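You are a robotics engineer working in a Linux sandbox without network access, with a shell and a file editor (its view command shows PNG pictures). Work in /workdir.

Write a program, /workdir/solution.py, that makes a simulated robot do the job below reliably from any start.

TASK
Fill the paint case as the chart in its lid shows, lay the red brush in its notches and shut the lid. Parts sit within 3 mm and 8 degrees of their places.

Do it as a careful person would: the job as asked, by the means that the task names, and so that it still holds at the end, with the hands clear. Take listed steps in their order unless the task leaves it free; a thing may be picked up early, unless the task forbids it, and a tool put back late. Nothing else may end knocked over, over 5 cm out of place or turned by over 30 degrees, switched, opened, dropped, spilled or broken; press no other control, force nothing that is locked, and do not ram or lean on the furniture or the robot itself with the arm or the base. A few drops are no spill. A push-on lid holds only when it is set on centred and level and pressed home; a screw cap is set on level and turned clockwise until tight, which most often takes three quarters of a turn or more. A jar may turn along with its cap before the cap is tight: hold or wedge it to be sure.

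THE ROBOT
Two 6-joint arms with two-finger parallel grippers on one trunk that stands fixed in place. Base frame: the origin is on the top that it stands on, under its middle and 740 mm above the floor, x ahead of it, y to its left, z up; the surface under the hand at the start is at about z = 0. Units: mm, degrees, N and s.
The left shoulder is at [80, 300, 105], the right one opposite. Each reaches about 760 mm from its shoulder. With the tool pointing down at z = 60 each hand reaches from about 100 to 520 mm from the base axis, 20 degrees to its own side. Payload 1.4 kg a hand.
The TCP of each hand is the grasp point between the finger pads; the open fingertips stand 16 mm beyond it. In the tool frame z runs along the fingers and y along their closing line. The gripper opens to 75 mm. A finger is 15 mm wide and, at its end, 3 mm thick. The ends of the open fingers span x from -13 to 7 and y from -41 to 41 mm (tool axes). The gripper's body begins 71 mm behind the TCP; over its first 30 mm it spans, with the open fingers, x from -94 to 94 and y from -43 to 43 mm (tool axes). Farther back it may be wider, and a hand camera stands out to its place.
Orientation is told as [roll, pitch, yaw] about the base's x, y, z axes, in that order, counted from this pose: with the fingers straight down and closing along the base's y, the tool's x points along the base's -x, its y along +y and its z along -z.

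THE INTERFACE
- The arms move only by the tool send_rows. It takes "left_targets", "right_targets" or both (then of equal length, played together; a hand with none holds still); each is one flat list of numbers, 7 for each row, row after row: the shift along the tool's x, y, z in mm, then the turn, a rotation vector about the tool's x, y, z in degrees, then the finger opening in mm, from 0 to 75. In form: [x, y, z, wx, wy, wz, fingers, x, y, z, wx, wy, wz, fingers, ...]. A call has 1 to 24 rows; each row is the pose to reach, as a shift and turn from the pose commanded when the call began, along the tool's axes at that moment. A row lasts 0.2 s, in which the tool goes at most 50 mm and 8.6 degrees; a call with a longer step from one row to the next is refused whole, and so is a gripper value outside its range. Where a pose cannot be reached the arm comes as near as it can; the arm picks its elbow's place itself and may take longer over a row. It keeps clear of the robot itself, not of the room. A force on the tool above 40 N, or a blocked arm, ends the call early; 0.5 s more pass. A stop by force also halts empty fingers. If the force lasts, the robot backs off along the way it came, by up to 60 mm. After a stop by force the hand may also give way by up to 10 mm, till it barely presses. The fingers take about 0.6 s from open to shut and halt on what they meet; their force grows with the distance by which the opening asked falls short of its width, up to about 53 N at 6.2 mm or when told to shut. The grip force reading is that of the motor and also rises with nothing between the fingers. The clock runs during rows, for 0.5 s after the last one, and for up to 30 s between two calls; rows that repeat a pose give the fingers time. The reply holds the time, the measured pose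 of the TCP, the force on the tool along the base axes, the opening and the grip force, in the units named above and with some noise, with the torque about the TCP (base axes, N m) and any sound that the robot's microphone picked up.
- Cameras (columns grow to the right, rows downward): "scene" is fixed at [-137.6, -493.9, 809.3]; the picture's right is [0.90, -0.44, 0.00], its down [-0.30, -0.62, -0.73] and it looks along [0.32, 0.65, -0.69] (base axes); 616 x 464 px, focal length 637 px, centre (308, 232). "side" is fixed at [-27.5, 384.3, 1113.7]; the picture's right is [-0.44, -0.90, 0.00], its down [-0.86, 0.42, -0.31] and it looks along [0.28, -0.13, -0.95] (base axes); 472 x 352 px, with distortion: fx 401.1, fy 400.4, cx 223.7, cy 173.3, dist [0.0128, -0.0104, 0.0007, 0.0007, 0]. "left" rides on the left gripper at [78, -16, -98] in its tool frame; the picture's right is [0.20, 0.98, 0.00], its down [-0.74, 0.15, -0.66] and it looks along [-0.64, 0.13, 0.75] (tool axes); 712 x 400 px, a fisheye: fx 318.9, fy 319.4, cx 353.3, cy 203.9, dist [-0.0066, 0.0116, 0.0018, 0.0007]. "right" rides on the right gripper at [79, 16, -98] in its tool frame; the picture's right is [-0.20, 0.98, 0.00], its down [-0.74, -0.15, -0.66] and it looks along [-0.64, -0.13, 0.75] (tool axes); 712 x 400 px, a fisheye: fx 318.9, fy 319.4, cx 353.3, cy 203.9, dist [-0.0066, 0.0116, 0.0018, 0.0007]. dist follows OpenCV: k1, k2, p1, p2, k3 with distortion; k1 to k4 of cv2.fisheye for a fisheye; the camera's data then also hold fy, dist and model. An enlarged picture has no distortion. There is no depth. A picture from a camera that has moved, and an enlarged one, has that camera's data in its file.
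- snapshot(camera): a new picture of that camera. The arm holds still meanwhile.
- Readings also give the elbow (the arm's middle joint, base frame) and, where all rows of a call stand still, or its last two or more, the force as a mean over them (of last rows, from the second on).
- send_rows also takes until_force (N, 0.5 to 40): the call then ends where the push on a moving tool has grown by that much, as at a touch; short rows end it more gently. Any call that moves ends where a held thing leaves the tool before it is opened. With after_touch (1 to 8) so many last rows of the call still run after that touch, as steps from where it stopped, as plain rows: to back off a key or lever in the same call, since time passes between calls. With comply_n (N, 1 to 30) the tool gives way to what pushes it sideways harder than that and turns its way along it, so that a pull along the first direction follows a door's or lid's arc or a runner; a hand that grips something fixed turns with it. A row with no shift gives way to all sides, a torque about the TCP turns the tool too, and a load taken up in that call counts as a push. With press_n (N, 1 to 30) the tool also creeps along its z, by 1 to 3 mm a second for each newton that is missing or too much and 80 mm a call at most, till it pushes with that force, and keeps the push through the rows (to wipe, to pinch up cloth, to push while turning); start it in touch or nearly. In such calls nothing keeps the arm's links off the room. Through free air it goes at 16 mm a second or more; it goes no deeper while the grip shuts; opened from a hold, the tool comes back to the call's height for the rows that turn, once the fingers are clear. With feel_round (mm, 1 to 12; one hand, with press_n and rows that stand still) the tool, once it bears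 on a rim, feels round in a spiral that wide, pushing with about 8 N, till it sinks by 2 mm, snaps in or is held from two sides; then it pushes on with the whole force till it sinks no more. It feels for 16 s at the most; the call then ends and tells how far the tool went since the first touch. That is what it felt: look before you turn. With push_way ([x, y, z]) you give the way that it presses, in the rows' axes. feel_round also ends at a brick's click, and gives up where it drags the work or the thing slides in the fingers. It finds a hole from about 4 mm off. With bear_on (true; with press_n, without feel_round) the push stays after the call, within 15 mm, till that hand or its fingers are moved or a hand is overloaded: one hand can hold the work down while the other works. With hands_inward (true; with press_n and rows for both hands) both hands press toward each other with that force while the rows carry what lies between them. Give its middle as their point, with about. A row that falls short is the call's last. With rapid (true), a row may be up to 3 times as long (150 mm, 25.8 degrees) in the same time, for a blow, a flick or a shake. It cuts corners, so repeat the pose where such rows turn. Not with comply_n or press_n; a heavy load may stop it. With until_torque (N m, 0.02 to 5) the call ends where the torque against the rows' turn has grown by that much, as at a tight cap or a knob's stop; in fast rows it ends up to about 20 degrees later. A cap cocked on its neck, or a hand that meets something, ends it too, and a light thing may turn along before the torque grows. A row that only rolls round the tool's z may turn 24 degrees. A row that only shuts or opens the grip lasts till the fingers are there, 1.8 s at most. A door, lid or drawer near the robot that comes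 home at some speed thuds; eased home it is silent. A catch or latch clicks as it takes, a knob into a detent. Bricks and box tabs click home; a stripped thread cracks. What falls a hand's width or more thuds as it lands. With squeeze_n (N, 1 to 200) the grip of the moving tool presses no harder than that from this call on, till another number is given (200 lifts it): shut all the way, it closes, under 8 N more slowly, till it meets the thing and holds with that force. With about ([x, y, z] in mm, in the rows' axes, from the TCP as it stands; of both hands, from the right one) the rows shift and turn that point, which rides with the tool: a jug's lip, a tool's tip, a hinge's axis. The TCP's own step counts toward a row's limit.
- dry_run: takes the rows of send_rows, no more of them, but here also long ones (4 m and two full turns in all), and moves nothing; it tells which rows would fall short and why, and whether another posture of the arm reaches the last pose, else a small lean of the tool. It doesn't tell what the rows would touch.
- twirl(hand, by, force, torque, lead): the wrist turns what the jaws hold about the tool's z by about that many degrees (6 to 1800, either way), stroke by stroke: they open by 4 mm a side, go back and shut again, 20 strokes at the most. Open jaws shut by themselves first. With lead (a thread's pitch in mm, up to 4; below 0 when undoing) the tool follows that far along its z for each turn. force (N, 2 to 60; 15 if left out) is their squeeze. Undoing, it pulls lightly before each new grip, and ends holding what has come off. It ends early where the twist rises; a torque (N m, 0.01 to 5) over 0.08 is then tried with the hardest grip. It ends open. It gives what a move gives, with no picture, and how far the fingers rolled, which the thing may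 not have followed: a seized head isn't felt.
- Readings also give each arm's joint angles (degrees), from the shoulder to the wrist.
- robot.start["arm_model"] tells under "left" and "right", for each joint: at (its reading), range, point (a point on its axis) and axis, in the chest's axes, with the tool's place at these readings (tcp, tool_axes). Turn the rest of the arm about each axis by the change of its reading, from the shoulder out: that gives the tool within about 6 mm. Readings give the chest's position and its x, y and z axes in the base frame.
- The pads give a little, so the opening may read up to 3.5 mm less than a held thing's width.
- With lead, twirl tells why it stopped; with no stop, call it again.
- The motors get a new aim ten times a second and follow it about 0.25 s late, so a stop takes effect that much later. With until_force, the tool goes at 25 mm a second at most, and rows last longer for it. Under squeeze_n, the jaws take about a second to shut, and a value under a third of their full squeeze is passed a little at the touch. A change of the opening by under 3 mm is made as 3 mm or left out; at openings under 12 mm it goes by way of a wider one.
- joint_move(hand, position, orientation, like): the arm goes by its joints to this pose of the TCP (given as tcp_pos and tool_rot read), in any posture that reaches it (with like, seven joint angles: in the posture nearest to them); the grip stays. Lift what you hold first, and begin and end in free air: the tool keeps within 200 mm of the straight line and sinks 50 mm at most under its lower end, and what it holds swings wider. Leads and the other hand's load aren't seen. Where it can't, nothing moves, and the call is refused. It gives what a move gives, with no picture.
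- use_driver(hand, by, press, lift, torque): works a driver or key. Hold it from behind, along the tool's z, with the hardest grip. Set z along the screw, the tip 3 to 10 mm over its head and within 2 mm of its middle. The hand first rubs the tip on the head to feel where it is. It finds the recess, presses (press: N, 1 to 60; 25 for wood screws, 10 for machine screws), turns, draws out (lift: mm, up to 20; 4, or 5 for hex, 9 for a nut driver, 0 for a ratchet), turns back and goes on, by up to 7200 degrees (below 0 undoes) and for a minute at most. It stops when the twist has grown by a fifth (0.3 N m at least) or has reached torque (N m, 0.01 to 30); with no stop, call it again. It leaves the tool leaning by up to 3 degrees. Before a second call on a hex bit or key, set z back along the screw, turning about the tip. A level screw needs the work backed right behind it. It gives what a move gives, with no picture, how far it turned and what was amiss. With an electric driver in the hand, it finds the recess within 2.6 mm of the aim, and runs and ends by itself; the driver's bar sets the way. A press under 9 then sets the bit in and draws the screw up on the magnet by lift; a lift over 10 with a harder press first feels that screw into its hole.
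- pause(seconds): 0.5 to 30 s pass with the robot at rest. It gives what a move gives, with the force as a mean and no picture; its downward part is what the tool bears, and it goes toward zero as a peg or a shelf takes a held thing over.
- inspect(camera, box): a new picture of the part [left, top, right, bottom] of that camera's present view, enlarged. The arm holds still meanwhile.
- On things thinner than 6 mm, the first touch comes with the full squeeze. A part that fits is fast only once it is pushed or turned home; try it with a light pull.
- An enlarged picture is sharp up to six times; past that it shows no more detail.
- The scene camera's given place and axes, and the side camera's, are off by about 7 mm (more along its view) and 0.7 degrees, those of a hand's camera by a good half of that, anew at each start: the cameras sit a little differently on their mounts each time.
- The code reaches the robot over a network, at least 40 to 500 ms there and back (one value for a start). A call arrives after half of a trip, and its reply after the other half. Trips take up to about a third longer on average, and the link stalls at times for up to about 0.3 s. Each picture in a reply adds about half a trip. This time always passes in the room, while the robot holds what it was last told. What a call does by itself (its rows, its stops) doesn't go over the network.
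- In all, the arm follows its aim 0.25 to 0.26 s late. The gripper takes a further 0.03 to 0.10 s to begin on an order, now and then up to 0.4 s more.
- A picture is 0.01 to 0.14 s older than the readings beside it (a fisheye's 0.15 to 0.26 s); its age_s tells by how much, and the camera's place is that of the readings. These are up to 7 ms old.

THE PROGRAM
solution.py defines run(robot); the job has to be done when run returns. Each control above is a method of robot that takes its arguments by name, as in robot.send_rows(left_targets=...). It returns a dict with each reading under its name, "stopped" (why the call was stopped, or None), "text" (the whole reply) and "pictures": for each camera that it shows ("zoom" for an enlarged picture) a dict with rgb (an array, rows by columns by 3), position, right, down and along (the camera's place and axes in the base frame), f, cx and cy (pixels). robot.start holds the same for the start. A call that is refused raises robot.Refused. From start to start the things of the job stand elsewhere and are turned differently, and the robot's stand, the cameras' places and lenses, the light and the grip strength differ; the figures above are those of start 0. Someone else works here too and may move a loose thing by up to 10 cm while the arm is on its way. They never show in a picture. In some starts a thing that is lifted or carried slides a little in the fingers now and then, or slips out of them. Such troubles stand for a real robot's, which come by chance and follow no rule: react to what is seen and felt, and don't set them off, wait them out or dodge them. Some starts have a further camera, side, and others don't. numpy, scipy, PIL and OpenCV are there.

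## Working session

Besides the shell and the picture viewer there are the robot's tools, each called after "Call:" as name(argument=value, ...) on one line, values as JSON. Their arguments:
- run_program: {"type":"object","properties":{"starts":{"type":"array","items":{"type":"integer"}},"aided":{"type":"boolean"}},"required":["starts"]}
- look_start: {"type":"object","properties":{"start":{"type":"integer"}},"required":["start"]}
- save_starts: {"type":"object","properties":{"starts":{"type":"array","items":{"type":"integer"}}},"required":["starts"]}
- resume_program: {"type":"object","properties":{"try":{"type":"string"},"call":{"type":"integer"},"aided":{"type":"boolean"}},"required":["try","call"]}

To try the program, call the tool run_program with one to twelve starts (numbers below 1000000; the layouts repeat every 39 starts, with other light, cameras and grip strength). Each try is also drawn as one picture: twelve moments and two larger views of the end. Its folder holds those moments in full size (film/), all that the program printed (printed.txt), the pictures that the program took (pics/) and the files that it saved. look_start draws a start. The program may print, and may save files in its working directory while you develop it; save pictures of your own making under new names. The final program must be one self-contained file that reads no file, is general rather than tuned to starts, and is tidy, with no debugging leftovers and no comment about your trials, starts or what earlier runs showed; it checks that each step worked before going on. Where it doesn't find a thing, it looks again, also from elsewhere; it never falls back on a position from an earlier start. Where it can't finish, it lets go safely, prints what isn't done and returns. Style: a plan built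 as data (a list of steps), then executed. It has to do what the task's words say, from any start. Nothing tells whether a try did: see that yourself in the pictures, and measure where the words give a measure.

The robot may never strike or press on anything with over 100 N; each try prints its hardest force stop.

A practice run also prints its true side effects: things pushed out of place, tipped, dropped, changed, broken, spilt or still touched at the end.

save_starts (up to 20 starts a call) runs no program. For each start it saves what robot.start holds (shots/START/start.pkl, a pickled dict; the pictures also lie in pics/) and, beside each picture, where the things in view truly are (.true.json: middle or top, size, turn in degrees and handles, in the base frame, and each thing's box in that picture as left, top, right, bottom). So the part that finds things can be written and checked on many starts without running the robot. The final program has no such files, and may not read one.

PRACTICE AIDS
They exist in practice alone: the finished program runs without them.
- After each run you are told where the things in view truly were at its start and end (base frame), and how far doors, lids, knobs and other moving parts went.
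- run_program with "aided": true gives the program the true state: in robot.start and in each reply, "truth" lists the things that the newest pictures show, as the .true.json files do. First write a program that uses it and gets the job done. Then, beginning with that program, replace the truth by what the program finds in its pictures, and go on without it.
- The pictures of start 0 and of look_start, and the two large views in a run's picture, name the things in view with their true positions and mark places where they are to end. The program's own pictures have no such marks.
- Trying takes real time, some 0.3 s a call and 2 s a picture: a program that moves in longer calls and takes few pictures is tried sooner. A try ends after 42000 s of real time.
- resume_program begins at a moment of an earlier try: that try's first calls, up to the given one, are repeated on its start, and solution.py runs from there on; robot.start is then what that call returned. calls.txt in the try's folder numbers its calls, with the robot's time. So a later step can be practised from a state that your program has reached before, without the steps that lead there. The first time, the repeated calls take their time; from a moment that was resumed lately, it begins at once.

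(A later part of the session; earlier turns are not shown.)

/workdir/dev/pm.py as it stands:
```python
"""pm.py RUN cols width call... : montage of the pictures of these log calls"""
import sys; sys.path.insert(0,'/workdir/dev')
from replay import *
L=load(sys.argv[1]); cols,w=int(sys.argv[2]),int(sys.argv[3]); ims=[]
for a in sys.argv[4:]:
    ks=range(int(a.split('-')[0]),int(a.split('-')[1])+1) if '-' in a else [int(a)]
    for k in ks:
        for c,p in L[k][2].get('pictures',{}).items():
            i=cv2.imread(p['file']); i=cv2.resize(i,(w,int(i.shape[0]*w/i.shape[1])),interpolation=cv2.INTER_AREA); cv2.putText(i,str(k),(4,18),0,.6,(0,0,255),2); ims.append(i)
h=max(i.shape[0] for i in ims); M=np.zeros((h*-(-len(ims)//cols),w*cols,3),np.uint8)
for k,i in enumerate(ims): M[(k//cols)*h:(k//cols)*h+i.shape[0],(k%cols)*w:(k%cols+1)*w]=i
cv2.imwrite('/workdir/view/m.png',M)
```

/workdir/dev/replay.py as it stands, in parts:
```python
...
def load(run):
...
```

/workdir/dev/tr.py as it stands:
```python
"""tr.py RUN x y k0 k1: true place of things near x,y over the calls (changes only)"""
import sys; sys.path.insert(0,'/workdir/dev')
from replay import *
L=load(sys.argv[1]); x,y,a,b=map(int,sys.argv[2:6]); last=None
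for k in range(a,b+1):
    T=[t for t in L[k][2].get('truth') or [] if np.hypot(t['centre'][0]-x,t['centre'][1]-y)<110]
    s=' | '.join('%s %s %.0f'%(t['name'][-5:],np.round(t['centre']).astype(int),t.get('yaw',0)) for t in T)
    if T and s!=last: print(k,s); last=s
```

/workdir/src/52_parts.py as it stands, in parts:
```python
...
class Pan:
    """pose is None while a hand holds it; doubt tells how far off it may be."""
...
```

```bash
cd /workdir; cat dev/rec.py dev/ctx.py dev/f.sh; ls /tmp/*.pkl /tmp/ctx* 2>/dev/null | head; sed -n '/^def fit_edges/,/^def moves/p' src/30_picture.py; sed -n '/^def pan_edges/,/^def /p' src/40_models.py
```

```text
"""rec.py RUN: replay own solution; record the hand pictures' contexts -> /tmp/rec_RUN.pkl"""
import sys; sys.path.insert(0,'/workdir/dev')
from replay import *
run=sys.argv[1]; G=space(run); OBS=[]; CTX={}
A=G['Arm']; ll=A.learn
def learn(arm,picture,fit,*a,**k):
    OBS.append(dict(k=G['PX']._r.k,side=arm.side,read=arm.read.copy(),in_tool=G['inv'](arm.tool)@fit.pose,cov=fit.covariance,share=fit.share,found=fit.found,caller=sys._getframe(1).f_code.co_name,is_case=k['is_case'],offsets=arm.offsets.copy(),mount=arm.mount,truth=getattr(G['PX'],'now',None)))
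    return ll(arm,picture,fit,*a,**k)
A.learn=learn
ad=A.adopt
def adopt(arm,data):
    p=ad(arm,data); R=G.get('RIG')
    if R is not None:
        sc=R.scene
        CTX[G['PX']._r.k]=dict(side=arm.side,tool=arm.tool,mount=arm.mount,known=arm.mount_known,width=arm.width,gain=p.gain,slack=p.slack,skew=p.skew,held=None if arm.load is None else arm.load.held.copy(),gripped=None if arm.load is None else arm.load.gripped.copy(),case=sc.case,filled=list(sc.filled),lid=sc.lid,brush=sc.brush and sc.brush.pose,pans=[q.pose for q in sc.pans],colours=[q.colour for q in sc.pans],truth=getattr(G['PX'],'now',None))
    return p
A.adopt=adopt
replay(run,int(sys.argv[2]) if len(sys.argv)>2 else 10**9,G=G); pickle.dump((OBS,CTX),open('/tmp/rec_%s.pkl'%run,'wb'))
from lib import *
from replay import load, full
_C={}
def ctx(run,k):
    """Picture (fingers hidden) and context of call k"""
    if run not in _C: _C[run]=(load(run),pickle.load(open('/tmp/rec_%s.pkl'%run,'rb'))[1])
    L,C=_C[run]; c=C[k]; data=list(full(L[k][2])['pictures'].values())[0]
    p=Picture(data,c['gain']); p.pose=c['tool']@c['mount']
    for hull in finger_hulls(c['width']): p.hide(apply(inv(c['mount']),hull),p.focal[0]*0.002)
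    return p,c
def crop(p,P,half=90,scale=4,pts=(),stretch=True):
    u=p.pixels(np.array([P]))[0].astype(int); x0,y0=np.clip(u-half,0,p.size-2*half)
    im=p.rgb[y0:y0+2*half,x0:x0+2*half]
    if stretch: im=255*np.clip(im/np.percentile(im,97),0,1)**.8
    im=cv2.resize(np.clip(im,0,255).astype(np.uint8),None,fx=scale,fy=scale,interpolation=cv2.INTER_CUBIC)
    for Q,c in pts:
        for v in p.pixels(Q):
            if (abs(v)<5000).all(): cv2.circle(im,tuple(np.round(((v-(x0,y0)+.5)*scale-.5)*16).astype(int).tolist()),20,c,-1,cv2.LINE_AA,4)
    return im
#!/bin/bash
# f.sh RUN k0 k1 [width]: dbg lines without the pic lines' tails
awk -F'[][ ]' -v A=$2 -v B=$3 '{k=$2+0} (k>=A&&k<=B)' /workdir/runs/$1*/dbg.txt|grep '^\['|grep -vE '= (left|right)$|steady (left|right) *$| travel |pic fixed'|sed -E 's/ chart 12 brush.*//; s/ p[0-9]+ t[0-9]+\]/]/'|cut -c1-${4:-140}
/tmp/B.pkl
/tmp/cand.pkl
/tmp/mc.pkl
/tmp/rec_20_6.pkl
/tmp/rec_20_9.pkl
/tmp/rec_22_39.pkl
/tmp/rec_22_42.pkl
/tmp/rec_22_63.pkl
def fit_edges(picture, guess, edges_from, reaches, spread, prior=None):
    """Move a thing (base frame) till its edges lie on the picture's, held to the prior within the spread."""
    pose = inv(picture.pose) @ guess
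    prior = pose if prior is None else inv(picture.pose) @ prior
    stiffness = np.diag(1 / np.square(spread))
    probes = from_vector(np.eye(6) * 0.01)
    for reach in reaches:
        edges = edges_from(inv(pose)[:3, 3])
        found, normal, weight = find_edges(picture, pose, edges, reach)
        shown = ~np.isnan(weight)
        points, found, normal, weight = edges[shown, :3], found[shown], normal[shown], weight[shown]
        scale = max(0.7, reach / 2.5)

        def misses(p):
            return ((picture.project(apply(p, points)) - found) * normal).sum(-1)

        for _ in range(3):
            miss = misses(pose)
            slopes = (misses(pose @ probes) - miss).T / 0.01
            w = weight / (1 + (miss / scale) ** 2) ** 2 / scale ** 2
            information = slopes.T @ (slopes * w[:, None]) + stiffness
            pull = slopes.T @ (w * miss) + stiffness @ to_vector(inv(prior) @ pose)
            pose = pose @ from_vector(-np.linalg.solve(information, pull))
    return Fit(picture.pose @ pose, weight @ (np.abs(misses(pose)) < 1.2), len(points), np.linalg.inv(information))
def pan_edges(eye, painted=True):
    """The outline of a pan and of its paint; if no paint shows, the near edges of its top or bottom instead."""
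    half = np.r_[PAN[:2] / 2, 0]
    rows = [outline(-half, half + (0, 0, PAINT_Z[0]), PAN_ROUND, eye, 1.5, ANY_EDGE)]
    if eye[2] > PAN[2] and painted:
        return np.vstack(rows + [paint_edges(eye, 1.5)])
    for outward in FOUR_WAYS:
        if (eye - outward * half) @ outward > 0 and not 0 <= eye[2] <= PAN[2]:
            middle = outward * half + (0, 0, PAN_ROUND if eye[2] < 0 else PAINT_Z[0] - PAN_ROUND)
            along = np.cross(outward, (0, 0, 1)) * (half - 1)
            rows.append(edge_points(middle - along, middle + along, outward, 1.5, ANY_EDGE))
    return np.vstack(rows)


def turned_outline(xs, radii, eye, kind):
```

```bash
cd /workdir; grep -nE '!!|fallen\?|lodged' runs/027_start40/dbg.txt | cut -c1-170 | sed -n '1,200p' | awk 'NR>=1' | head -90
```

```text
127:[120 p51 t282]    !!SABOTAGE end (500 -69 38 y3 t0)
128:[122 p51 t288]    !! Setback the pan left the left hand
135:[125 p53 t294]   fallen? 0.94 (503 -68 6 y26 t2) (502 -68 11 y26 t2)
142:[128 p55 t304]    lodged 0 [-0.1 -0.6  0.3 -0.6 13.5  0.2]
143:[128 p55 t304]    !! Setback the pan does not sit in its well
151:[135 p58 t327]   !! Moved the pan was not where it had been
162:[144 p64 t349]   fallen? 0.99 (502 -67 13 y27 t1) (505 -69 11 y27 t1)
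169:[147 p66 t360]   !! Moved the pan was not where it had been
176:[150 p68 t367]   fallen? 0.91 (423 -14 24 y-177 t4) (423 -15 26 y-177 t4)
186:[155 p71 t389]    !! Moved the pan was not where it had been
193:[160 p74 t400]   fallen? 0.95 (460 -67 21 y-177 t4) (459 -67 26 y-177 t4)
202:[164 p76 t427]    !! Moved the pan was not where it had been
209:[167 p78 t435]   fallen? 0.91 (504 -69 12 y26 t1) (504 -69 11 y26 t1)
216:[170 p80 t448]    lodged 0 None
217:[170 p80 t448]    !! Setback the pan does not sit in its well
223:[173 p82 t457]   fallen? 0.97 (503 -67 5 y27 t7) (502 -69 12 y27 t7)
229:[180 p85 t482]   !! Moved the pan was not where it had been
239:[187 p90 t501]   fallen? 0.81 (504 -70 11 y26 t1) (504 -70 11 y26 t1)
248:[193 p93 t520]   !! Moved the pan was not where it had been
255:[196 p95 t528]   fallen? 0.84 (504 -70 11 y26 t1) (504 -70 10 y26 t1)
265:[201 p98 t541]   !! Moved the pan was not where it had been
272:[204 p100 t549]   fallen? 1.02 (503 -69 12 y26 t0) (504 -68 11 y26 t0)
279:[207 p102 t561]    lodged 0 None
280:[207 p102 t561]    !! Setback the pan does not sit in its well
286:[210 p104 t570]   fallen? 0.95 (504 -70 12 y26 t0) (504 -70 11 y26 t0)
304:[237 p115 t628]    lodged 0 [ 1.   0.1  0.1  0.3 -1.  -0. ]
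327:[265 p126 t687]    lodged 0 [ 0.6  0.6 -0.3  0.2 -1.1 -0.5]
328:[265 p126 t687]    lodged 1 [-0.3  1.4 -0.6  0.4  0.3 -0.3]
340:[274 p128 t713]    !!SABOTAGE mid (313 39 35 y171 t1)
341:[276 p128 t718]    !! Setback the pan left the right hand
349:[281 p131 t727]   fallen? 1.08 (332 62 7 y177 t24) (331 62 6 y177 t24)
357:[286 p133 t747]   !! Moved the pan was not where it had been
367:[294 p139 t768]   fallen? 0.93 (334 59 8 y-6 t25) (335 58 6 y-6 t25)
375:[298 p141 t784]   !! Moved the pan was not where it had been
382:[301 p143 t794]   fallen? 0.68 (288 161 14 y-148 t9) (292 163 15 y-148 t0)
383:[302 p144 t794]   fallen? 0.98 (327 50 -5 y172 t30) None
384:[302 p144 t794]   fallen? 0.93 (327 50 -5 y172 t28) None
388:[305 p146 t806]   fallen? 1.00 (282 157 -13 y-148 t13) None
389:[306 p147 t806]   fallen? 1.00 (332 59 7 y175 t26) (332 58 6 y175 t26)
396:[309 p149 t818]   !! Moved the pan was not where it had been
403:[312 p151 t827]   fallen? 1.02 (333 60 2 y175 t19) (334 60 6 y175 t19)
410:[316 p153 t843]   !! Moved the pan was not where it had been
417:[319 p155 t853]   fallen? 0.70 (333 64 -3 y169 t7) (335 64 2 y169 t7)
418:[319 p155 t853]   fallen? 0.69 (332 65 -6 y169 t5) (334 64 1 y169 t5)
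422:[323 p158 t862]   fallen? 1.15 (335 59 7 y176 t25) (335 59 6 y176 t25)
429:[326 p160 t873]   !! Moved the pan was not where it had been
436:[329 p162 t881]   fallen? 0.94 (422 -14 20 y-177 t7) (420 -14 27 y-177 t7)
445:[332 p164 t895]    !! Moved the pan was not where it had been
452:[335 p166 t903]   fallen? 0.94 (334 62 4 y174 t10) (335 63 6 y174 t10)
473:[361 p177 t960]    lodged 2 [-0.9  0.4 -0.6  0.4  0.  -0.5]
485:[369 p179 t983]    !! Setback the fingers did not close on the pan
498:[375 p182 t998]    !! Moved the pan was not where it had been
506:[381 p185 t1010]   fallen? 0.70 (532 -354 13 y11 t86) (530 -354 12 y85 t90)
510:[385 p188 t1015]   fallen? 0.76 (541 -364 9 y85 t83) (541 -364 12 y87 t90)
519:[388 p190 t1024]    !! Moved the pan was not where it had been
532:[399 p198 t1051]   fallen? 0.88 (544 -360 14 y-79 t87) (544 -358 12 y88 t90)
541:[402 p200 t1059]    !! Moved the pan was not where it had been
551:[410 p206 t1072]   fallen? 0.74 (539 -356 17 y109 t87) (544 -360 12 y87 t90)
560:[413 p208 t1081]    !! Moved the pan was not where it had been
570:[421 p213 t1102]   fallen? 0.70 (541 -359 13 y103 t83) (542 -362 12 y87 t90)
571:[421 p213 t1102]   fallen? 0.65 (541 -358 16 y99 t82) (542 -362 12 y88 t90)
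575:[426 p216 t1114]   fallen? 0.88 (543 -361 13 y-82 t88) (543 -360 12 y88 t90)
584:[429 p218 t1122]    !! Moved the pan was not where it had been
591:[432 p220 t1129]   fallen? 0.69 (542 -361 8 y25 t87) (541 -361 12 y86 t90)
598:[440 p226 t1144]   fallen? 0.97 (542 -360 11 y-90 t89) (543 -359 12 y88 t90)
607:[443 p228 t1154]    !! Moved the pan was not where it had been
614:[446 p230 t1161]   fallen? 0.72 (544 -359 17 y59 t83) (542 -362 12 y86 t90)
615:[446 p230 t1161]   fallen? 0.70 (545 -357 22 y44 t82) (542 -362 12 y85 t90)
616:[446 p230 t1161]   fallen? 0.70 (545 -357 21 y45 t82) (542 -363 12 y85 t90)
620:[450 p233 t1167]   fallen? 0.67 (543 -360 11 y93 t86) (543 -361 12 y87 t90)
621:[450 p233 t1167]   fallen? 0.65 (543 -361 10 y101 t85) (544 -362 12 y88 t90)
```

```bash
cd /workdir; export OMP_NUM_THREADS=1; time python dev/rec.py 27_40 460 2>&1 | tail -3; sed -n '/^def seek/,/^def fit_edges/p;/^def moves/,/^$/p;/^def find_edges/,/^def /p' src/30_picture.py | head -90
```

```text
fill well 4 of the back row: the pan was not where it had been
fill well 4 of the back row: the pan was not where it had been
fill well 4 of the back row: the pan was not where it had been
def moves(reach, step, turn, turn_step):
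    """Level shifts and turns that fill a disc and a fan."""
    def both_ways(limit, stride):
        return stride * np.arange(-int(limit / stride), int(limit / stride) + 1)
    x, y, yaw = grid(both_ways(reach, step), both_ways(reach, step), both_ways(turn, turn_step)).T
    return frame(rot(2, yaw), np.column_stack([x, y, 0 * x]))[np.hypot(x, y) <= 1.2 * reach]

def seek(score, guess, stages, keep=1):
    """Search round the guess in ever finer stages of moves; the best poses, best first."""
    poses = guess.reshape(-1, 4, 4)
    for stage in stages:
        poses = (poses[:, None] @ stage).reshape(-1, 4, 4)
        values = np.concatenate([score(poses[k:k + 2000]) for k in range(0, len(poses), 2000)])
        stride = np.diff(np.unique(np.round(stage[:, 0, 3], 3)), append=np.inf)[0]
        best = []
        while len(best) < keep and values.max() > -np.inf:
            best.append(poses[values.argmax()])
            alike = np.abs(wrap(yaw_of(poses) - yaw_of(best[-1]))) < 25
            values[alike & (norm(poses[:, :2, 3] - best[-1][:2, 3]) < 2.5 * stride)] = -np.inf
        poses = np.array(best)
    return poses


# ---------------------------------------------------------------------------
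# Fine fit: a thing is a set of edges, rows of point, direction, outward direction and kind
# ---------------------------------------------------------------------------

ANY_EDGE, WHITE_ENDS, WHITE_BEGINS, WOOD_ENDS, DARK_ENDS, RED_ENDS = range(6)
EDGE_COLOURS = np.array([(0, 0, 0), (0.4, 0, -1.0), (0.25, 0.4, 0.35), (-0.8, 0.8, 0), (0.3, 0.4, 0.3),
                         (-0.45, 0.85, 0)], np.float32)


def edge_points(a, b, outward, step, kind):
    """Rows along a straight edge, short of its ends."""
    a, b = np.asarray(a, float), np.asarray(b, float)
    count = max(2, int(round(norm(b - a) / step)))
    points = a + np.outer((np.arange(count) + 1.0) / (count + 1), b - a)
    return np.hstack([points, np.tile(np.r_[unit(b - a), outward, kind], (count, 1))])


def outline(low, high, radius, eye, step, kind):
    """Edges along the silhouette of a box with rounded edges."""
    centre, half = np.add(high, low) / 2, np.subtract(high, low) / 2 - radius
    rows = [np.zeros((0, 10))]
    for axis in range(3):
        along, first, second = np.roll(np.eye(3), -axis, 0)
        for u, v in itertools.product((first, -first), (second, -second)):
            middle = centre + (u + v) * half
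            if ((eye - middle) @ u > radius) != ((eye - middle) @ v > radius) and half[axis] > step:
                outward = unit(np.cross(along, eye - middle))
                outward *= np.sign(outward @ (u + v))
                middle = middle + radius * outward
                rows.append(edge_points(middle - along * half, middle + along * half, outward, step, kind))
    return np.vstack(rows)


def find_edges(picture, pose, edges, reach):
def find_edges(picture, pose, edges, reach):
    """Search across the edges of a thing (pose: thing to camera). Gives pixels, normals and weights."""
    """Search across the edges of a thing (pose: thing to camera). Gives pixels, normals and weights."""
    at = picture.project(apply(pose, edges[:, :3]))
    at = picture.project(apply(pose, edges[:, :3]))
    along = unit(picture.project(apply(pose, edges[:, :3] + 0.3 * edges[:, 3:6])) - at)
    along = unit(picture.project(apply(pose, edges[:, :3] + 0.3 * edges[:, 3:6])) - at)
    outward = picture.project(apply(pose, edges[:, :3] + 0.3 * edges[:, 6:9])) - at
    outward = picture.project(apply(pose, edges[:, :3] + 0.3 * edges[:, 6:9])) - at
    normal = along[:, ::-1] * (-1, 1)
    normal = along[:, ::-1] * (-1, 1)
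    normal *= np.sign((normal * outward).sum(1))[:, None]
    normal *= np.sign((normal * outward).sum(1))[:, None]
    offsets = np.arange(-np.ceil(reach) - 3, np.ceil(reach) + 3.1, 0.5)
    offsets = np.arange(-np.ceil(reach) - 3, np.ceil(reach) + 3.1, 0.5)
    across = at[:, None] + offsets[:, None] * normal[:, None]
    across = at[:, None] + offsets[:, None] * normal[:, None]
    values = sum(picture.sample(across + k * along[:, None]) for k in (-1.5, 0, 1.5)) / 3
    values = sum(picture.sample(across + k * along[:, None]) for k in (-1.5, 0, 1.5)) / 3
    slope = ndimage.gaussian_filter1d(values, 2.0, axis=1, order=1)
    slope = ndimage.gaussian_filter1d(values, 2.0, axis=1, order=1)
    kind = edges[:, 9].astype(int)
    kind = edges[:, 9].astype(int)
    strength = (slope * EDGE_COLOURS[kind][:, None]).sum(2)
    strength = (slope * EDGE_COLOURS[kind][:, None]).sum(2)
    size = norm(slope) / 2
    size = norm(slope) / 2
    strength = np.where((kind == ANY_EDGE)[:, None] | (kind == WHITE_BEGINS)[:, None] & (strength > 0), size, strength)
    strength = np.where((kind == ANY_EDGE)[:, None] | (kind == WHITE_BEGINS)[:, None] & (strength > 0), size, strength)
    inner = strength[:, 1:-1]
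    inner = strength[:, 1:-1]
    peak = (inner >= strength[:, :-2]) & (inner > strength[:, 2:]) & (np.abs(offsets[1:-1]) <= reach + 0.5)
    peak = (inner >= strength[:, :-2]) & (inner > strength[:, 2:]) & (np.abs(offsets[1:-1]) <= reach + 0.5)
real	7m11.764s
user	6m57.540s
sys	0m12.970s
```

```bash
cd /workdir; dev/f.sh 027 361 376 200; echo ......; dev/f.sh 027 600 1077 110 | grep -E '!!|==|step|fill|clear_behind|look_again|take_lid|put_aside|pick|move_aside' | head -70
```

```text
[361]    lodged 2 [-0.9  0.4 -0.6  0.4  0.  -0.5]
[361] attempt fill well 4 of the back row
[361]  is_in_after_all 3 = False
[361]  look_where_it_fell 
[361]  move_aside pan(540 -367 0 y86 t0) = Move(49.6 right w24 (-3 -4 24 y84 t25) ->(190 -440 0 y6 t0)) (3s cpu)
[361]  put_aside pan(540 -367 0 y86 t0) Move(49.6 right w24 (-3 -4 24 y84 t25) ->(190 -440 0 y6 t0))
[361]   pick pan(540 -367 0 y86 t0) Move(49.6 right w24 (-3 -4 24 y84 t25) ->(190 -440 0 y6 t0))
[364]    pic right case None pans 11 as 9
[366]    colour [0.78 0.38 0.52] [0.94 0.46 0.57] 4.144349433247003
[366]    close [-2.2 -0.3 -0.5  0.2 -0.1 -0.3] [ 0.8  0.1 -0.4 -2.7  2.2 -2. ]
[369]    !! Setback the fingers did not close on the pan
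[371]   pic right case None pans 10 as 9
[371]  look_where_it_fell 
[371] attempt fill well 4 of the back row
[371]  is_in_after_all 3 = False
[371]  look_where_it_fell 
[371]  move_aside pan(542 -367 0 y88 t0) = Move(56.3 right w36 (-1 2 23 y180 t11) ->(155 -153 0 y6 t0)) (4s cpu)
[371]  put_aside pan(542 -367 0 y88 t0) Move(56.3 right w36 (-1 2 23 y180 t11) ->(155 -153 0 y6 t0))
[371]   pick pan(542 -367 0 y88 t0) Move(56.3 right w36 (-1 2 23 y180 t11) ->(155 -153 0 y6 t0))
[373]    pic right case None pans 10 as 9
[375]    !! Moved the pan was not where it had been
......
[605]  clear_behind_lid
[605]   take_lid Fork(left 90 -1   30.0)
[627] attempt fill well 4 of the back row
[627]  look_again
[664]  clear_behind_lid
[664]   take_lid Fork(left 104 -1   30.0)
[688]  clear_behind_lid
[688]   take_lid Fork(left 104 -1   30.0)
[710]  clear_behind_lid
[710]   take_lid Fork(left 104 -1   30.0)
[732]  clear_behind_lid
[732]   take_lid Fork(left 104 -1   30.0)
[754]  clear_behind_lid
[754]   take_lid Fork(left 90 -1   30.0)
[776] attempt fill well 4 of the back row
[776]  look_again
[814]  clear_behind_lid
[814]   take_lid Fork(left 104 -1   30.0)
[838]  clear_behind_lid
[838]   take_lid Fork(left 104 -1   30.0)
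[860]  clear_behind_lid
[860]   take_lid Fork(left 90 -1   30.0)
[882]  clear_behind_lid
[882]   take_lid Fork(left 104 -1   30.0)
[904]  clear_behind_lid
[904]   take_lid Fork(left 90 -1   30.0)
[926] attempt fill well 4 of the back row
[926]  look_again
[964]  clear_behind_lid
[964]   take_lid Fork(left 104 -1   30.0)
[988]  clear_behind_lid
[988]   take_lid Fork(left 104 -1   30.0)
[1010]  clear_behind_lid
[1010]   take_lid Fork(left 90 -1   30.0)
[1032]  clear_behind_lid
[1032]   take_lid Fork(left 104 -1   30.0)
[1054]  clear_behind_lid
[1054]   take_lid Fork(left 104 -1   30.0)
```

```bash
cd /workdir
dev/f.sh 027 340 371 200 | grep -vE 'gaps|pic ' | head -30; dev/f.sh 027 446 604 130 | grep -vE 'fallen\?|is_in_after' | head -60
```

```text
[340]   colour [0.74 0.13 0.13] [0.79 0.14 0.15] 3.8437151727085554
[340]   close [-0.3  0.6 -1.2  2.2  1.4 -1.9] [1.5 0.2 0.3 0.4 0.7 0.1]
[343]  seat_pan left 2
[358]   let_go left 48.0 
[360]   confirm_seat left pan(427 -71 7 y-177 t1) 2
[361]    lodged 2 [-0.9  0.4 -0.6  0.4  0.  -0.5]
[361] attempt fill well 4 of the back row
[361]  is_in_after_all 3 = False
[361]  look_where_it_fell 
[361]  move_aside pan(540 -367 0 y86 t0) = Move(49.6 right w24 (-3 -4 24 y84 t25) ->(190 -440 0 y6 t0)) (3s cpu)
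[361]  put_aside pan(540 -367 0 y86 t0) Move(49.6 right w24 (-3 -4 24 y84 t25) ->(190 -440 0 y6 t0))
[361]   pick pan(540 -367 0 y86 t0) Move(49.6 right w24 (-3 -4 24 y84 t25) ->(190 -440 0 y6 t0))
[366]    colour [0.78 0.38 0.52] [0.94 0.46 0.57] 4.144349433247003
[366]    close [-2.2 -0.3 -0.5  0.2 -0.1 -0.3] [ 0.8  0.1 -0.4 -2.7  2.2 -2. ]
[369]    !! Setback the fingers did not close on the pan
[371]  look_where_it_fell 
[371] attempt fill well 4 of the back row
[371]  is_in_after_all 3 = False
[371]  look_where_it_fell 
[371]  move_aside pan(542 -367 0 y88 t0) = Move(56.3 right w36 (-1 2 23 y180 t11) ->(155 -153 0 y6 t0)) (4s cpu)
[371]  put_aside pan(542 -367 0 y88 t0) Move(56.3 right w36 (-1 2 23 y180 t11) ->(155 -153 0 y6 t0))
[371]   pick pan(542 -367 0 y88 t0) Move(56.3 right w36 (-1 2 23 y180 t11) ->(155 -153 0 y6 t0))
[447]   view 230 0.9
[449]    pic right case None pans 9 as 8
[451]   view 230 0.9
[454]    pic right case None pans 9 as 8
[456]   view 230 0.9
[459]    pic right case None pans 9 as 8
[461]   view 230 0.9
[463]    pic right case None pans 9 as 8
[465]   view 230 0.9
[467]    pic right case None pans 9 as 8
[469]   view 230 0.9
[472]    pic right case None pans 9 as 8
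[474] attempt fill well 4 of the back row
[474]  look_where_it_fell 
[474]  look_again
[474]   scan_fixed
[497]   view
[499]    pic left case None pans 9 as 8
[499]   view
[501]    pic left case None pans 9 as 8
[501]   view
[503]    pic left case ('0.70', (13, 1)) pans 9 as 8
[503]   view
[505]    pic left case None pans 9 as 8
[505]   view
[508]    pic right case ('0.80', (15, 1)) pans 9 as 8
[508]   view
[510]    pic right case ('0.80', (15, 1)) pans 9 as 8
[510]   view
[512]    pic right case ('0.77', (16, 2)) pans 9 as 8
[512]   view
[514]    pic right case ('0.80', (14, 1)) pans 9 as 8
[514]  clear_behind_lid
[514]   best_hold [pan(462 -161 0 y-177 t0)] = Fork(left 90 -1   30.0) (6s cpu)
[514]   take_lid Fork(left 90 -1   30.0)
[517]     pic left case ('0.88', (15, 1)) pans 9 as 8
[519]    pic left case ('0.76', (15, 2)) pans 9 as 8
[522]    turn_lid Fork(left 90 -1   30.0) 95.0 
[525]    lid width 18.3
[525]    turn_lid Fork(left 90 -1   30.0) 30.0 
[529]   view
[531]    pic right case None pans 9 as 8
[532]   leave_lid_open Fork(left 90 -1   30.0)
[532]    turn_lid Fork(left 90 -1   30.0) 112.0 
[539]    pic left case ('0.76', (14, 2)) pans 9 as 8
[539]  clear_behind_lid
[539]   best_hold [pan(401 -165 0 y-177 t0)] = Fork(left 90 -1   30.0) (7s cpu)
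[539]   take_lid Fork(left 90 -1   30.0)
[541]    pic left case ('0.76', (15, 1)) pans 9 as 8
[544]    turn_lid Fork(left 90 -1   30.0) 95.0 
[547]    lid width 18.3
[547]    turn_lid Fork(left 90 -1   30.0) 30.0 
[551]   view
[553]    pic right case None pans 9 as 8
[554]   leave_lid_open Fork(left 90 -1   30.0)
[554]    turn_lid Fork(left 90 -1   30.0) 112.0 
[561]    pic left case ('0.76', (15, 1)) pans 9 as 8
[561]  clear_behind_lid
[561]   best_hold [pan(401 -165 0 y-177 t0)] = Fork(left 90 -1   30.0) (8s cpu)
[561]   take_lid Fork(left 90 -1   30.0)
```

```bash
cd /workdir; export OMP_NUM_THREADS=1; cat > /tmp/q.py <<'E'
import sys; sys.path.insert(0,'/workdir/dev')
from replay import load
L=load('27_40')
for k in range(362,372):
    n,a,r=L[k][:3]
    print(k,n,{x:(y if not hasattr(y,'__len__') else (len(y)//7, [round(float(v),1) for v in y[-7:]])) for x,y in a.items()}, r.get('right_width'), r.get('right_grip_force'), r.get('right_tcp_pos'), r.get('right_tool_rot'), r.get('stopped'))
    t=r.get('truth')
    if t: print('   ',[ (x.get('name'),x.get('middle') or x.get('top'),x.get('turn')) for x in t if 'pan' in str(x.get('name')) and abs((x.get('middle') or x.get('top'))[0]-540)<30])
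E
python /tmp/q.py; grep -hE 'makeshift|put_aside' /tmp/a.txt /tmp/b.txt | head -5; head -c 1500 /tmp/a.txt
```

```text
362 send_rows {'left_targets': (18, [93.6, 477.1, -159.6, -11.5, 17.9, -24.1, 48.0])} 75.0 0.0 [211.4, -394.2, 128.9] [-1.7, -7.5, -32.6] None
1 OK 52s 231 lid(l 90 55); via*2; lid(l 104 -4) {'z': (-1.0, 'pan[ 293 -192]:move/lower/set_down/put_aside')}
1 OK 52s 231 lid(l 90 55); via*2; lid(l 104 -4) {'z': (-1.0, 'pan[ 293 -192]:move/lower/set_down/put_aside')}Traceback (most recent call last):
  File "/tmp/q.py", line 8, in <module>
    if t: print('   ',[ (x.get('name'),x.get('middle') or x.get('top'),x.get('turn')) for x in t if 'pan' in str(x.get('name')) and abs((x.get('middle') or x.get('top'))[0]-540)<30])
                                                                                                                                        ~~~~~~~~~~~~~~~~~~~~~~~~~~~~~~~~~^^^
TypeError: 'NoneType' object is not subscriptable
```

```bash
cd /workdir; cat dev/fake.py; cat dev/allfake.sh; cat dev/exp_drop.py | head -40
```

```text
"""Whole plan on a kinematic fake robot with oracle perception: fake.py [-v] [seed=S] layouts"""
import oracle as O, lib, sys, time, collections
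from lib import *
G=vars(lib); TUMBLE='-t' in sys.argv; V='-v' in sys.argv; SEED=([int(a[5:]) for a in sys.argv if a.startswith('seed=')]+[0])[0]
COL=np.array([(1,.9,.1),(1,.5,.1),(.9,.1,.1),(1,.5,.7),(.5,.1,.7),(.1,.2,.9),(.1,.7,.7),(.1,.7,.1),(.4,.22,.1),(.45,.45,.45),(.03,.03,.03),(1,1,1)])
class Fake:
    class Refused(Exception): pass
    def __init__(s,rig):
        s.rig=rig; s.T={k:a.read.copy() for k,a in rig.arms.items()}; s.w={k:75. for k in SIDE}; s.gw=0; s.calls=0; s.rows=0; s.worst=collections.defaultdict(lambda:(99,'')); s.where=''
    def note(s,k,v):
        if v<s.worst[k][0]: s.worst[k]=(round(float(v),1),s.where+':'+'/'.join(f.f_code.co_name for f in frames()))
    def send_rows(s,left_targets=None,right_targets=None,**o):
        side='left' if left_targets else 'right'; R=np.reshape(left_targets or right_targets,(-1,7)); s.calls+=1; s.rows+=len(R)
        T=np.concatenate([[s.T[side]],s.T[side]@from_vector(R[:,:6])]); d=to_vector(inv(T[:-1])@T[1:])
        if norm(d[:,:3]).max()>50 or norm(d[:,3:]).max()>8.6: raise s.Refused('long row')
        arm=s.rig.arms[side]; sc=s.rig.scene; mate=s.rig.arms[other(side)]; q=joints_of(side,T[1:]); s.note('room',joint_room(q).min())
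        w=R[-1,6] if R[-1,6]>0 else s.gw-1
        c,r=arm_balls(side,q,w,arm.load_balls())
        for f in frames():
            if f.f_code.co_name in('take_lid','turn_lid','leave_lid_open','ease_lid_down'): break
        else: s.note('lid',min((b.distance(c)-r).min() for b in sc.lid_blocks()))
        s.note('table',(sc.table.distance(c)-r).min()); s.note('z',(c[...,2]-r).min())
        outer=len(LINK_BALLS[0])+len(LINK_BALLS[1])-1
        s.note('trunk',min((b.distance(c)-r)[:,outer:].min() for b in TRUNK))
        n,z=mate.balls(); s.note('other',(norm(c[::3,:,None]-n)-z-r[:,None]).min())
        own=s.part if not arm.load else None
        if not arm.load: s.note('low',min((b.distance(c)-r).min() for b in sc.low_blocks(own)))
        s.T[side]=T[-1]; s.w[side]=w; out={'stopped':None}
        for k in SIDE:
            out[k+'_tcp_pos']=s.T[k][:3,3]; out[k+'_tool_rot']=Rotation.from_matrix(s.T[k][:3,:3]@TOOL_DOWN).as_euler('xyz',degrees=True); out[k+'_width']=s.w[k]
        return out
def frames():
    f=sys._getframe(3); out=[]
    while f and len(out)<4:
        if f.f_code.co_name not in('play','g','frames','note','send_rows'): out.append(f)
        f=f.f_back
    return out
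def glance(rig,arm):
    sc=rig.scene
    if sc.lid<70 and rig.hidden: sc.pans.append(rig.hidden.pop())
    sc.seen_shut|=sc.lid==0; sc.table.unseen*=0.7
    return None,None
Rig.glance=glance; Rig.scan_fixed=lambda r:None
G.update(look_closely=lambda rig,arm,p:p.pose,look_at_load=lambda a,*b:setattr(a.load,"held",a.load.gripped),measure_case=lambda rig,a,p:rig.scene.case,feels_lid=lambda a:True,
  confirm_seat=lambda rig,a,p,w:rig.scene.seat(p,w),confirm_brush=lambda rig,a:setattr(rig.scene,'brush_laid',True))
def slide(s):
    s.arm.move(s.aim_for(s.posed(0.2,s.DIP))); s.measure(); return True
Seating.slide=slide
EV=[]
def hook(name,note):
    f=G[name]
    def g(*a,**k):
        note(*a,**k); return f(*a,**k)
    G[name]=g
def npick(rig,part,move,*a):
    rig.robot.gw=move.grip.width; rig.robot.part=part; rig.robot.where=part.NAME+str(part.pose[:2,3].astype(int))
    if V: print('  pick',move.arm.side,part.NAME,part.pose[:2,3].astype(int),'%.0f'%move.rating,move.grip.width,'%.1f'%move.grip.liking,'->',move.goal[:3,3].astype(int))
hook('pick',npick); hook('set_down',lambda *a:EV.append('via')); hook('take_lid',lambda rig,f:EV.append('lid(%s %d %d)'%(f.arm.side[0],f.x,f.end)))
G['print']=lambda *a:(EV.append('!'+str(a[0])),V and print(*a))
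if __name__=='__main__':
  for n in [int(a) for a in sys.argv[1:] if a.isdigit()]:
    rig=O.oracle(n); sc=rig.scene; rig.rng=np.random.default_rng(SEED); rig.hidden=[]; t=time.time(); EV.clear(); r=np.random.default_rng(n+SEED)
    if n==37: sc.pans.append(Pan(flat(150,420,20),3))
    if len(sc.pans)<12: rig.hidden=[Pan(sc.case@flat(r.uniform(-95,95),r.uniform(126,150),r.uniform(0,180)),3)]
    for k,p in enumerate(sc.pans+rig.hidden): p.readings=[(5,COL[k])]; sc.swatches[k]=[(1,COL[k])]
    if TUMBLE:
        for p in sc.pans[::2]: p.pose=p.pose@STANCES[r.integers(1,6)]
        for p in sc.pans[1:4:2]: p.pose=sc.case@flat(r.uniform(-100,100),r.uniform(-50,50),r.uniform(0,360),TRAY_Z)@STANCES[r.integers(0,3)]
    for a in rig.arms.values():
        a.take_readings(rig.robot.start); a.sent=a.read
    rig.robot=Fake(rig); rig.robot.part=None; rig.reckoning.sighted=set(SIDE)
    for a in rig.arms.values(): a.robot=rig.robot
    left=[s.name for s in execute(rig,PLAN[1:]) if s.done]; execute(rig,[Step('back',withdraw)])
    E=collections.Counter(EV)
    print(n,'OK' if not left else 'LEFT '+left[0],'%.0fs'%(time.time()-t),rig.robot.calls,'; '.join(k+('*%d'%v if v>1 else '') for k,v in E.items()),
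      {k:v for k,v in rig.robot.worst.items() if v[0]<{'room':1,'z':0,'low':-0.5}.get(k,1)},flush=True)
#!/bin/bash
cd /workdir/dev; export OMP_NUM_THREADS=1 OPENBLAS_NUM_THREADS=1
python fake.py "$@" $(seq 0 2 38) > /tmp/a.txt 2>&1 & python fake.py "$@" $(seq 1 2 38) > /tmp/b.txt 2>&1; wait

FILLED = 7
SHOTS = []
def drop_test(rig):
    scene = rig.scene; rng = np.random.default_rng(5)
    used = []
    for n in range(11):
        pans = [p for p in scene.assignment().values() if p not in used and not any(norm(p.pose[:2, 3] - s['at'][:2]) < 60 for s in SHOTS)]
        rated = [(r[0][0], arm, r[0][1], p) for p in pans for arm, _, r in ways_to_pick(rig, p) if r]
        if not rated: break
        _, arm, grip, pan = max(rated, key=lambda t: t[0] + rng.uniform(0, 6)); used.append(pan)
        try:
            pick(rig, pan, Move(0, arm, grip, HERE))
            colour = pan.colour
            in_case = FILLED > 0 or n % 3 == 2
            for _ in range(3000):
                at = apply(scene.case, np.r_[rng.uniform((-100, -60), (100, 45)), 0]) if in_case else free_spots(rig, pan, arm.tool[:3, 3], 10)[rng.integers(10)][:3, 3] if _ % 100 == 0 or in_case else at
                c = rig.space(arm, OPEN).coordinates(shift(*at) @ frame(TOOL_DOWN))
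                c[2:] = rng.uniform((55, -100, -65, -35), (150, 100, 35, 35))
                tool = rig.space(arm, OPEN).tools(c)
                if tilt_of(tool @ arm.load.held) > (10 if in_case else 45) and rig.space(arm, OPEN).gaps(tool)[0] > 14 and joint_room(joints_of(arm.side, tool)) > 6: break
            rig.travel(arm, tool)
            dbg('DROP', short(arm.tool @ arm.load.held), colour)
            arm.load = None; scene.lose(pan, tool); arm.move(opening=70, rest=4)
            places = at + grid(np.linspace(-60, 60, 5), np.linspace(-60, 60, 5), (15,))
            for heading in rng.uniform(0, 360) + np.array([0, 120, 240]):
                if rig.view(places, np.ones(len(places)), rot(2, heading) @ (0.8, 0, 0.6), sides=[arm.side]):
                    p = arm.look(at, 150)
                    SHOTS.append(dict(n=n, k=len(PX.log) - 1, at=at, colour=colour, pose=p.pose, tool=arm.tool, mount=arm.mount, width=arm.width, gain=p.gain, case=scene.case, filled=list(scene.filled)))
        except Setback as e:
            dbg('!!', e); steady(rig, arm)
            if arm.load: set_down(rig, arm)
        pickle.dump(SHOTS, open('shots.pkl', 'wb'))
def prefill(rig):
    rig.scene.filled = {k: Pan(None, 0) for k in range(FILLED)}
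PLAN = [Step('prefill', prefill)] + PLAN[:7] + [Step('drop', drop_test, tries=1)]
```

```bash
cd /workdir; export OMP_NUM_THREADS=1; cat > /tmp/q.py <<'E'
import sys; sys.path.insert(0,'/workdir/dev')
from replay import load
L=load('27_40')
for k in range(363,372):
    n,a,r=L[k][:3]
    print(k,n,{x:(y if not isinstance(y,list) else (len(y)//7, [round(float(v),1) for v in y[-7:]])) for x,y in a.items()}, r.get('right_width'), r.get('right_grip_force'), r.get('right_tcp_pos'), r.get('right_tool_rot'), r.get('stopped'))
E
python /tmp/q.py; python dev/tr.py 27_40 540 -367 364 376; python dev/pm.py 27_40 3 480 364 366 371 373 375 388 && echo ok; cat dev/oracle.py
```

```text
363 send_rows {'right_targets': (11, [-252.5, 189.2, 74.6, -21.2, -6.0, -21.2, 34.0])} 35.1 0.0 [533.4, -378.7, 81.2] [15.2, -15.8, -12.2] None
364 snapshot {'camera': 'right'} None None None None None
365 send_rows {'right_targets': (8, [10.4, -10.2, 41.4, -0.6, 0.5, -1.7, 34.0])} 35.1 0.1 [531.2, -377.6, 37.3] [16.0, -15.6, -10.5] None
366 inspect {'camera': 'right', 'box': (0, [184.0, 0.0, 474.0, 290.0])} None None None None None
367 send_rows {'right_targets': (6, [4.2, -7.0, 15.7, 0.5, 0.3, 0.2, 34.0])} 35.1 0.1 [531.4, -381.5, 22.8] [15.2, -15.5, -10.8] None
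368 send_rows {'right_targets': (2, [0.0, 0.0, 0.0, 0.0, 0.0, 0.0, 0.0]), 'squeeze_n': 30} 14.4 30.6 [531.6, -381.1, 20.6] [15.2, -15.4, -10.7] None
369 send_rows {'right_targets': (2, [0.0, 0.0, 0.0, 0.0, 0.0, 0.0, 34.0])} 33.6 0.0 [531.3, -381.3, 20.4] [15.2, -15.4, -10.7] None
370 send_rows {'right_targets': (6, [-12.3, 11.1, -43.9, 0.0, -0.1, 0.2, 37.6])} 37.5 0.1 [531.8, -381.6, 64.9] [15.3, -15.4, -10.7] None
371 snapshot {'camera': 'right'} None None None None None
364 t pan [ 527 -381    8] 87 | t pan [ 497 -289    8] 39
367 t pan [ 526 -393   12] 86 | t pan [ 497 -289    8] 39
368 t pan [ 527 -385   14] -94 | t pan [ 497 -289    8] 39
369 t pan [ 527 -381   12] 86 | t pan [ 497 -289    8] 39
ok
"""A Rig set up from the truth of a saved start, for planner tests."""
from lib import *
from summ import truth
def world(n):
    T=truth(n);c=[t for t in T if t['name']=='paint case'][0]
    case=flat(*c['centre'][:2],c['yaw'])@shift(0,-2)
    pans=[flat(*t['centre'][:2],t['yaw']) for t in T if t['name']=='paint pan']
    lf=[t for t in T if t['name']=='leaflet']
    b=[t for t in T if t['name']=='watercolour brush'][0]
    return case,pans,flat(*lf[0]['centre'][:2],lf[0]['yaw']) if lf else None,flat(*b['centre'][:2],b['yaw'],18)
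def oracle(n):
    s=pickle.load(open(f'/workdir/shots/{n}/start.pkl','rb'))
    class R: start=s
    rig=Rig(R); sc=rig.scene; case,pans,lf,brush=world(n)
    sc.case,sc.case_doubt=case,3; sc.pans=[Pan(p,3,[(1,np.ones(3))]) for p in pans]; sc.brush=Brush(brush,3); sc.rest=level(brush)
    C=Table.CELLS; T=flat(320,{17:-26,22:-26,9:-128}.get(n,case[1,3]),0)
    if n in(2,33,35): T=flat(*{2:(283,88),33:(335,140),35:(320,110)}[n],-45)
    if n in(11,19,18,37): T=shift(-35)@T
    if lf is None: lf=T@flat(285,370,-90)
    L=apply(inv(lf),C.reshape(-1,3)).reshape(C.shape); U=apply(inv(T),C.reshape(-1,3)).reshape(C.shape)
    bare=(abs(U[...,0])<395)&(abs(U[...,1])<595)&~((abs(L[...,0])<215)&(L[...,1]>-101))
    sc.table.bare=bare; sc.table.unseen=0.3*~bare; sc.update_table()
    rig.reckoning.state*=0
    for a in rig.arms.values():
        a.read=a.sent=rig.berth(a)
    return rig
```

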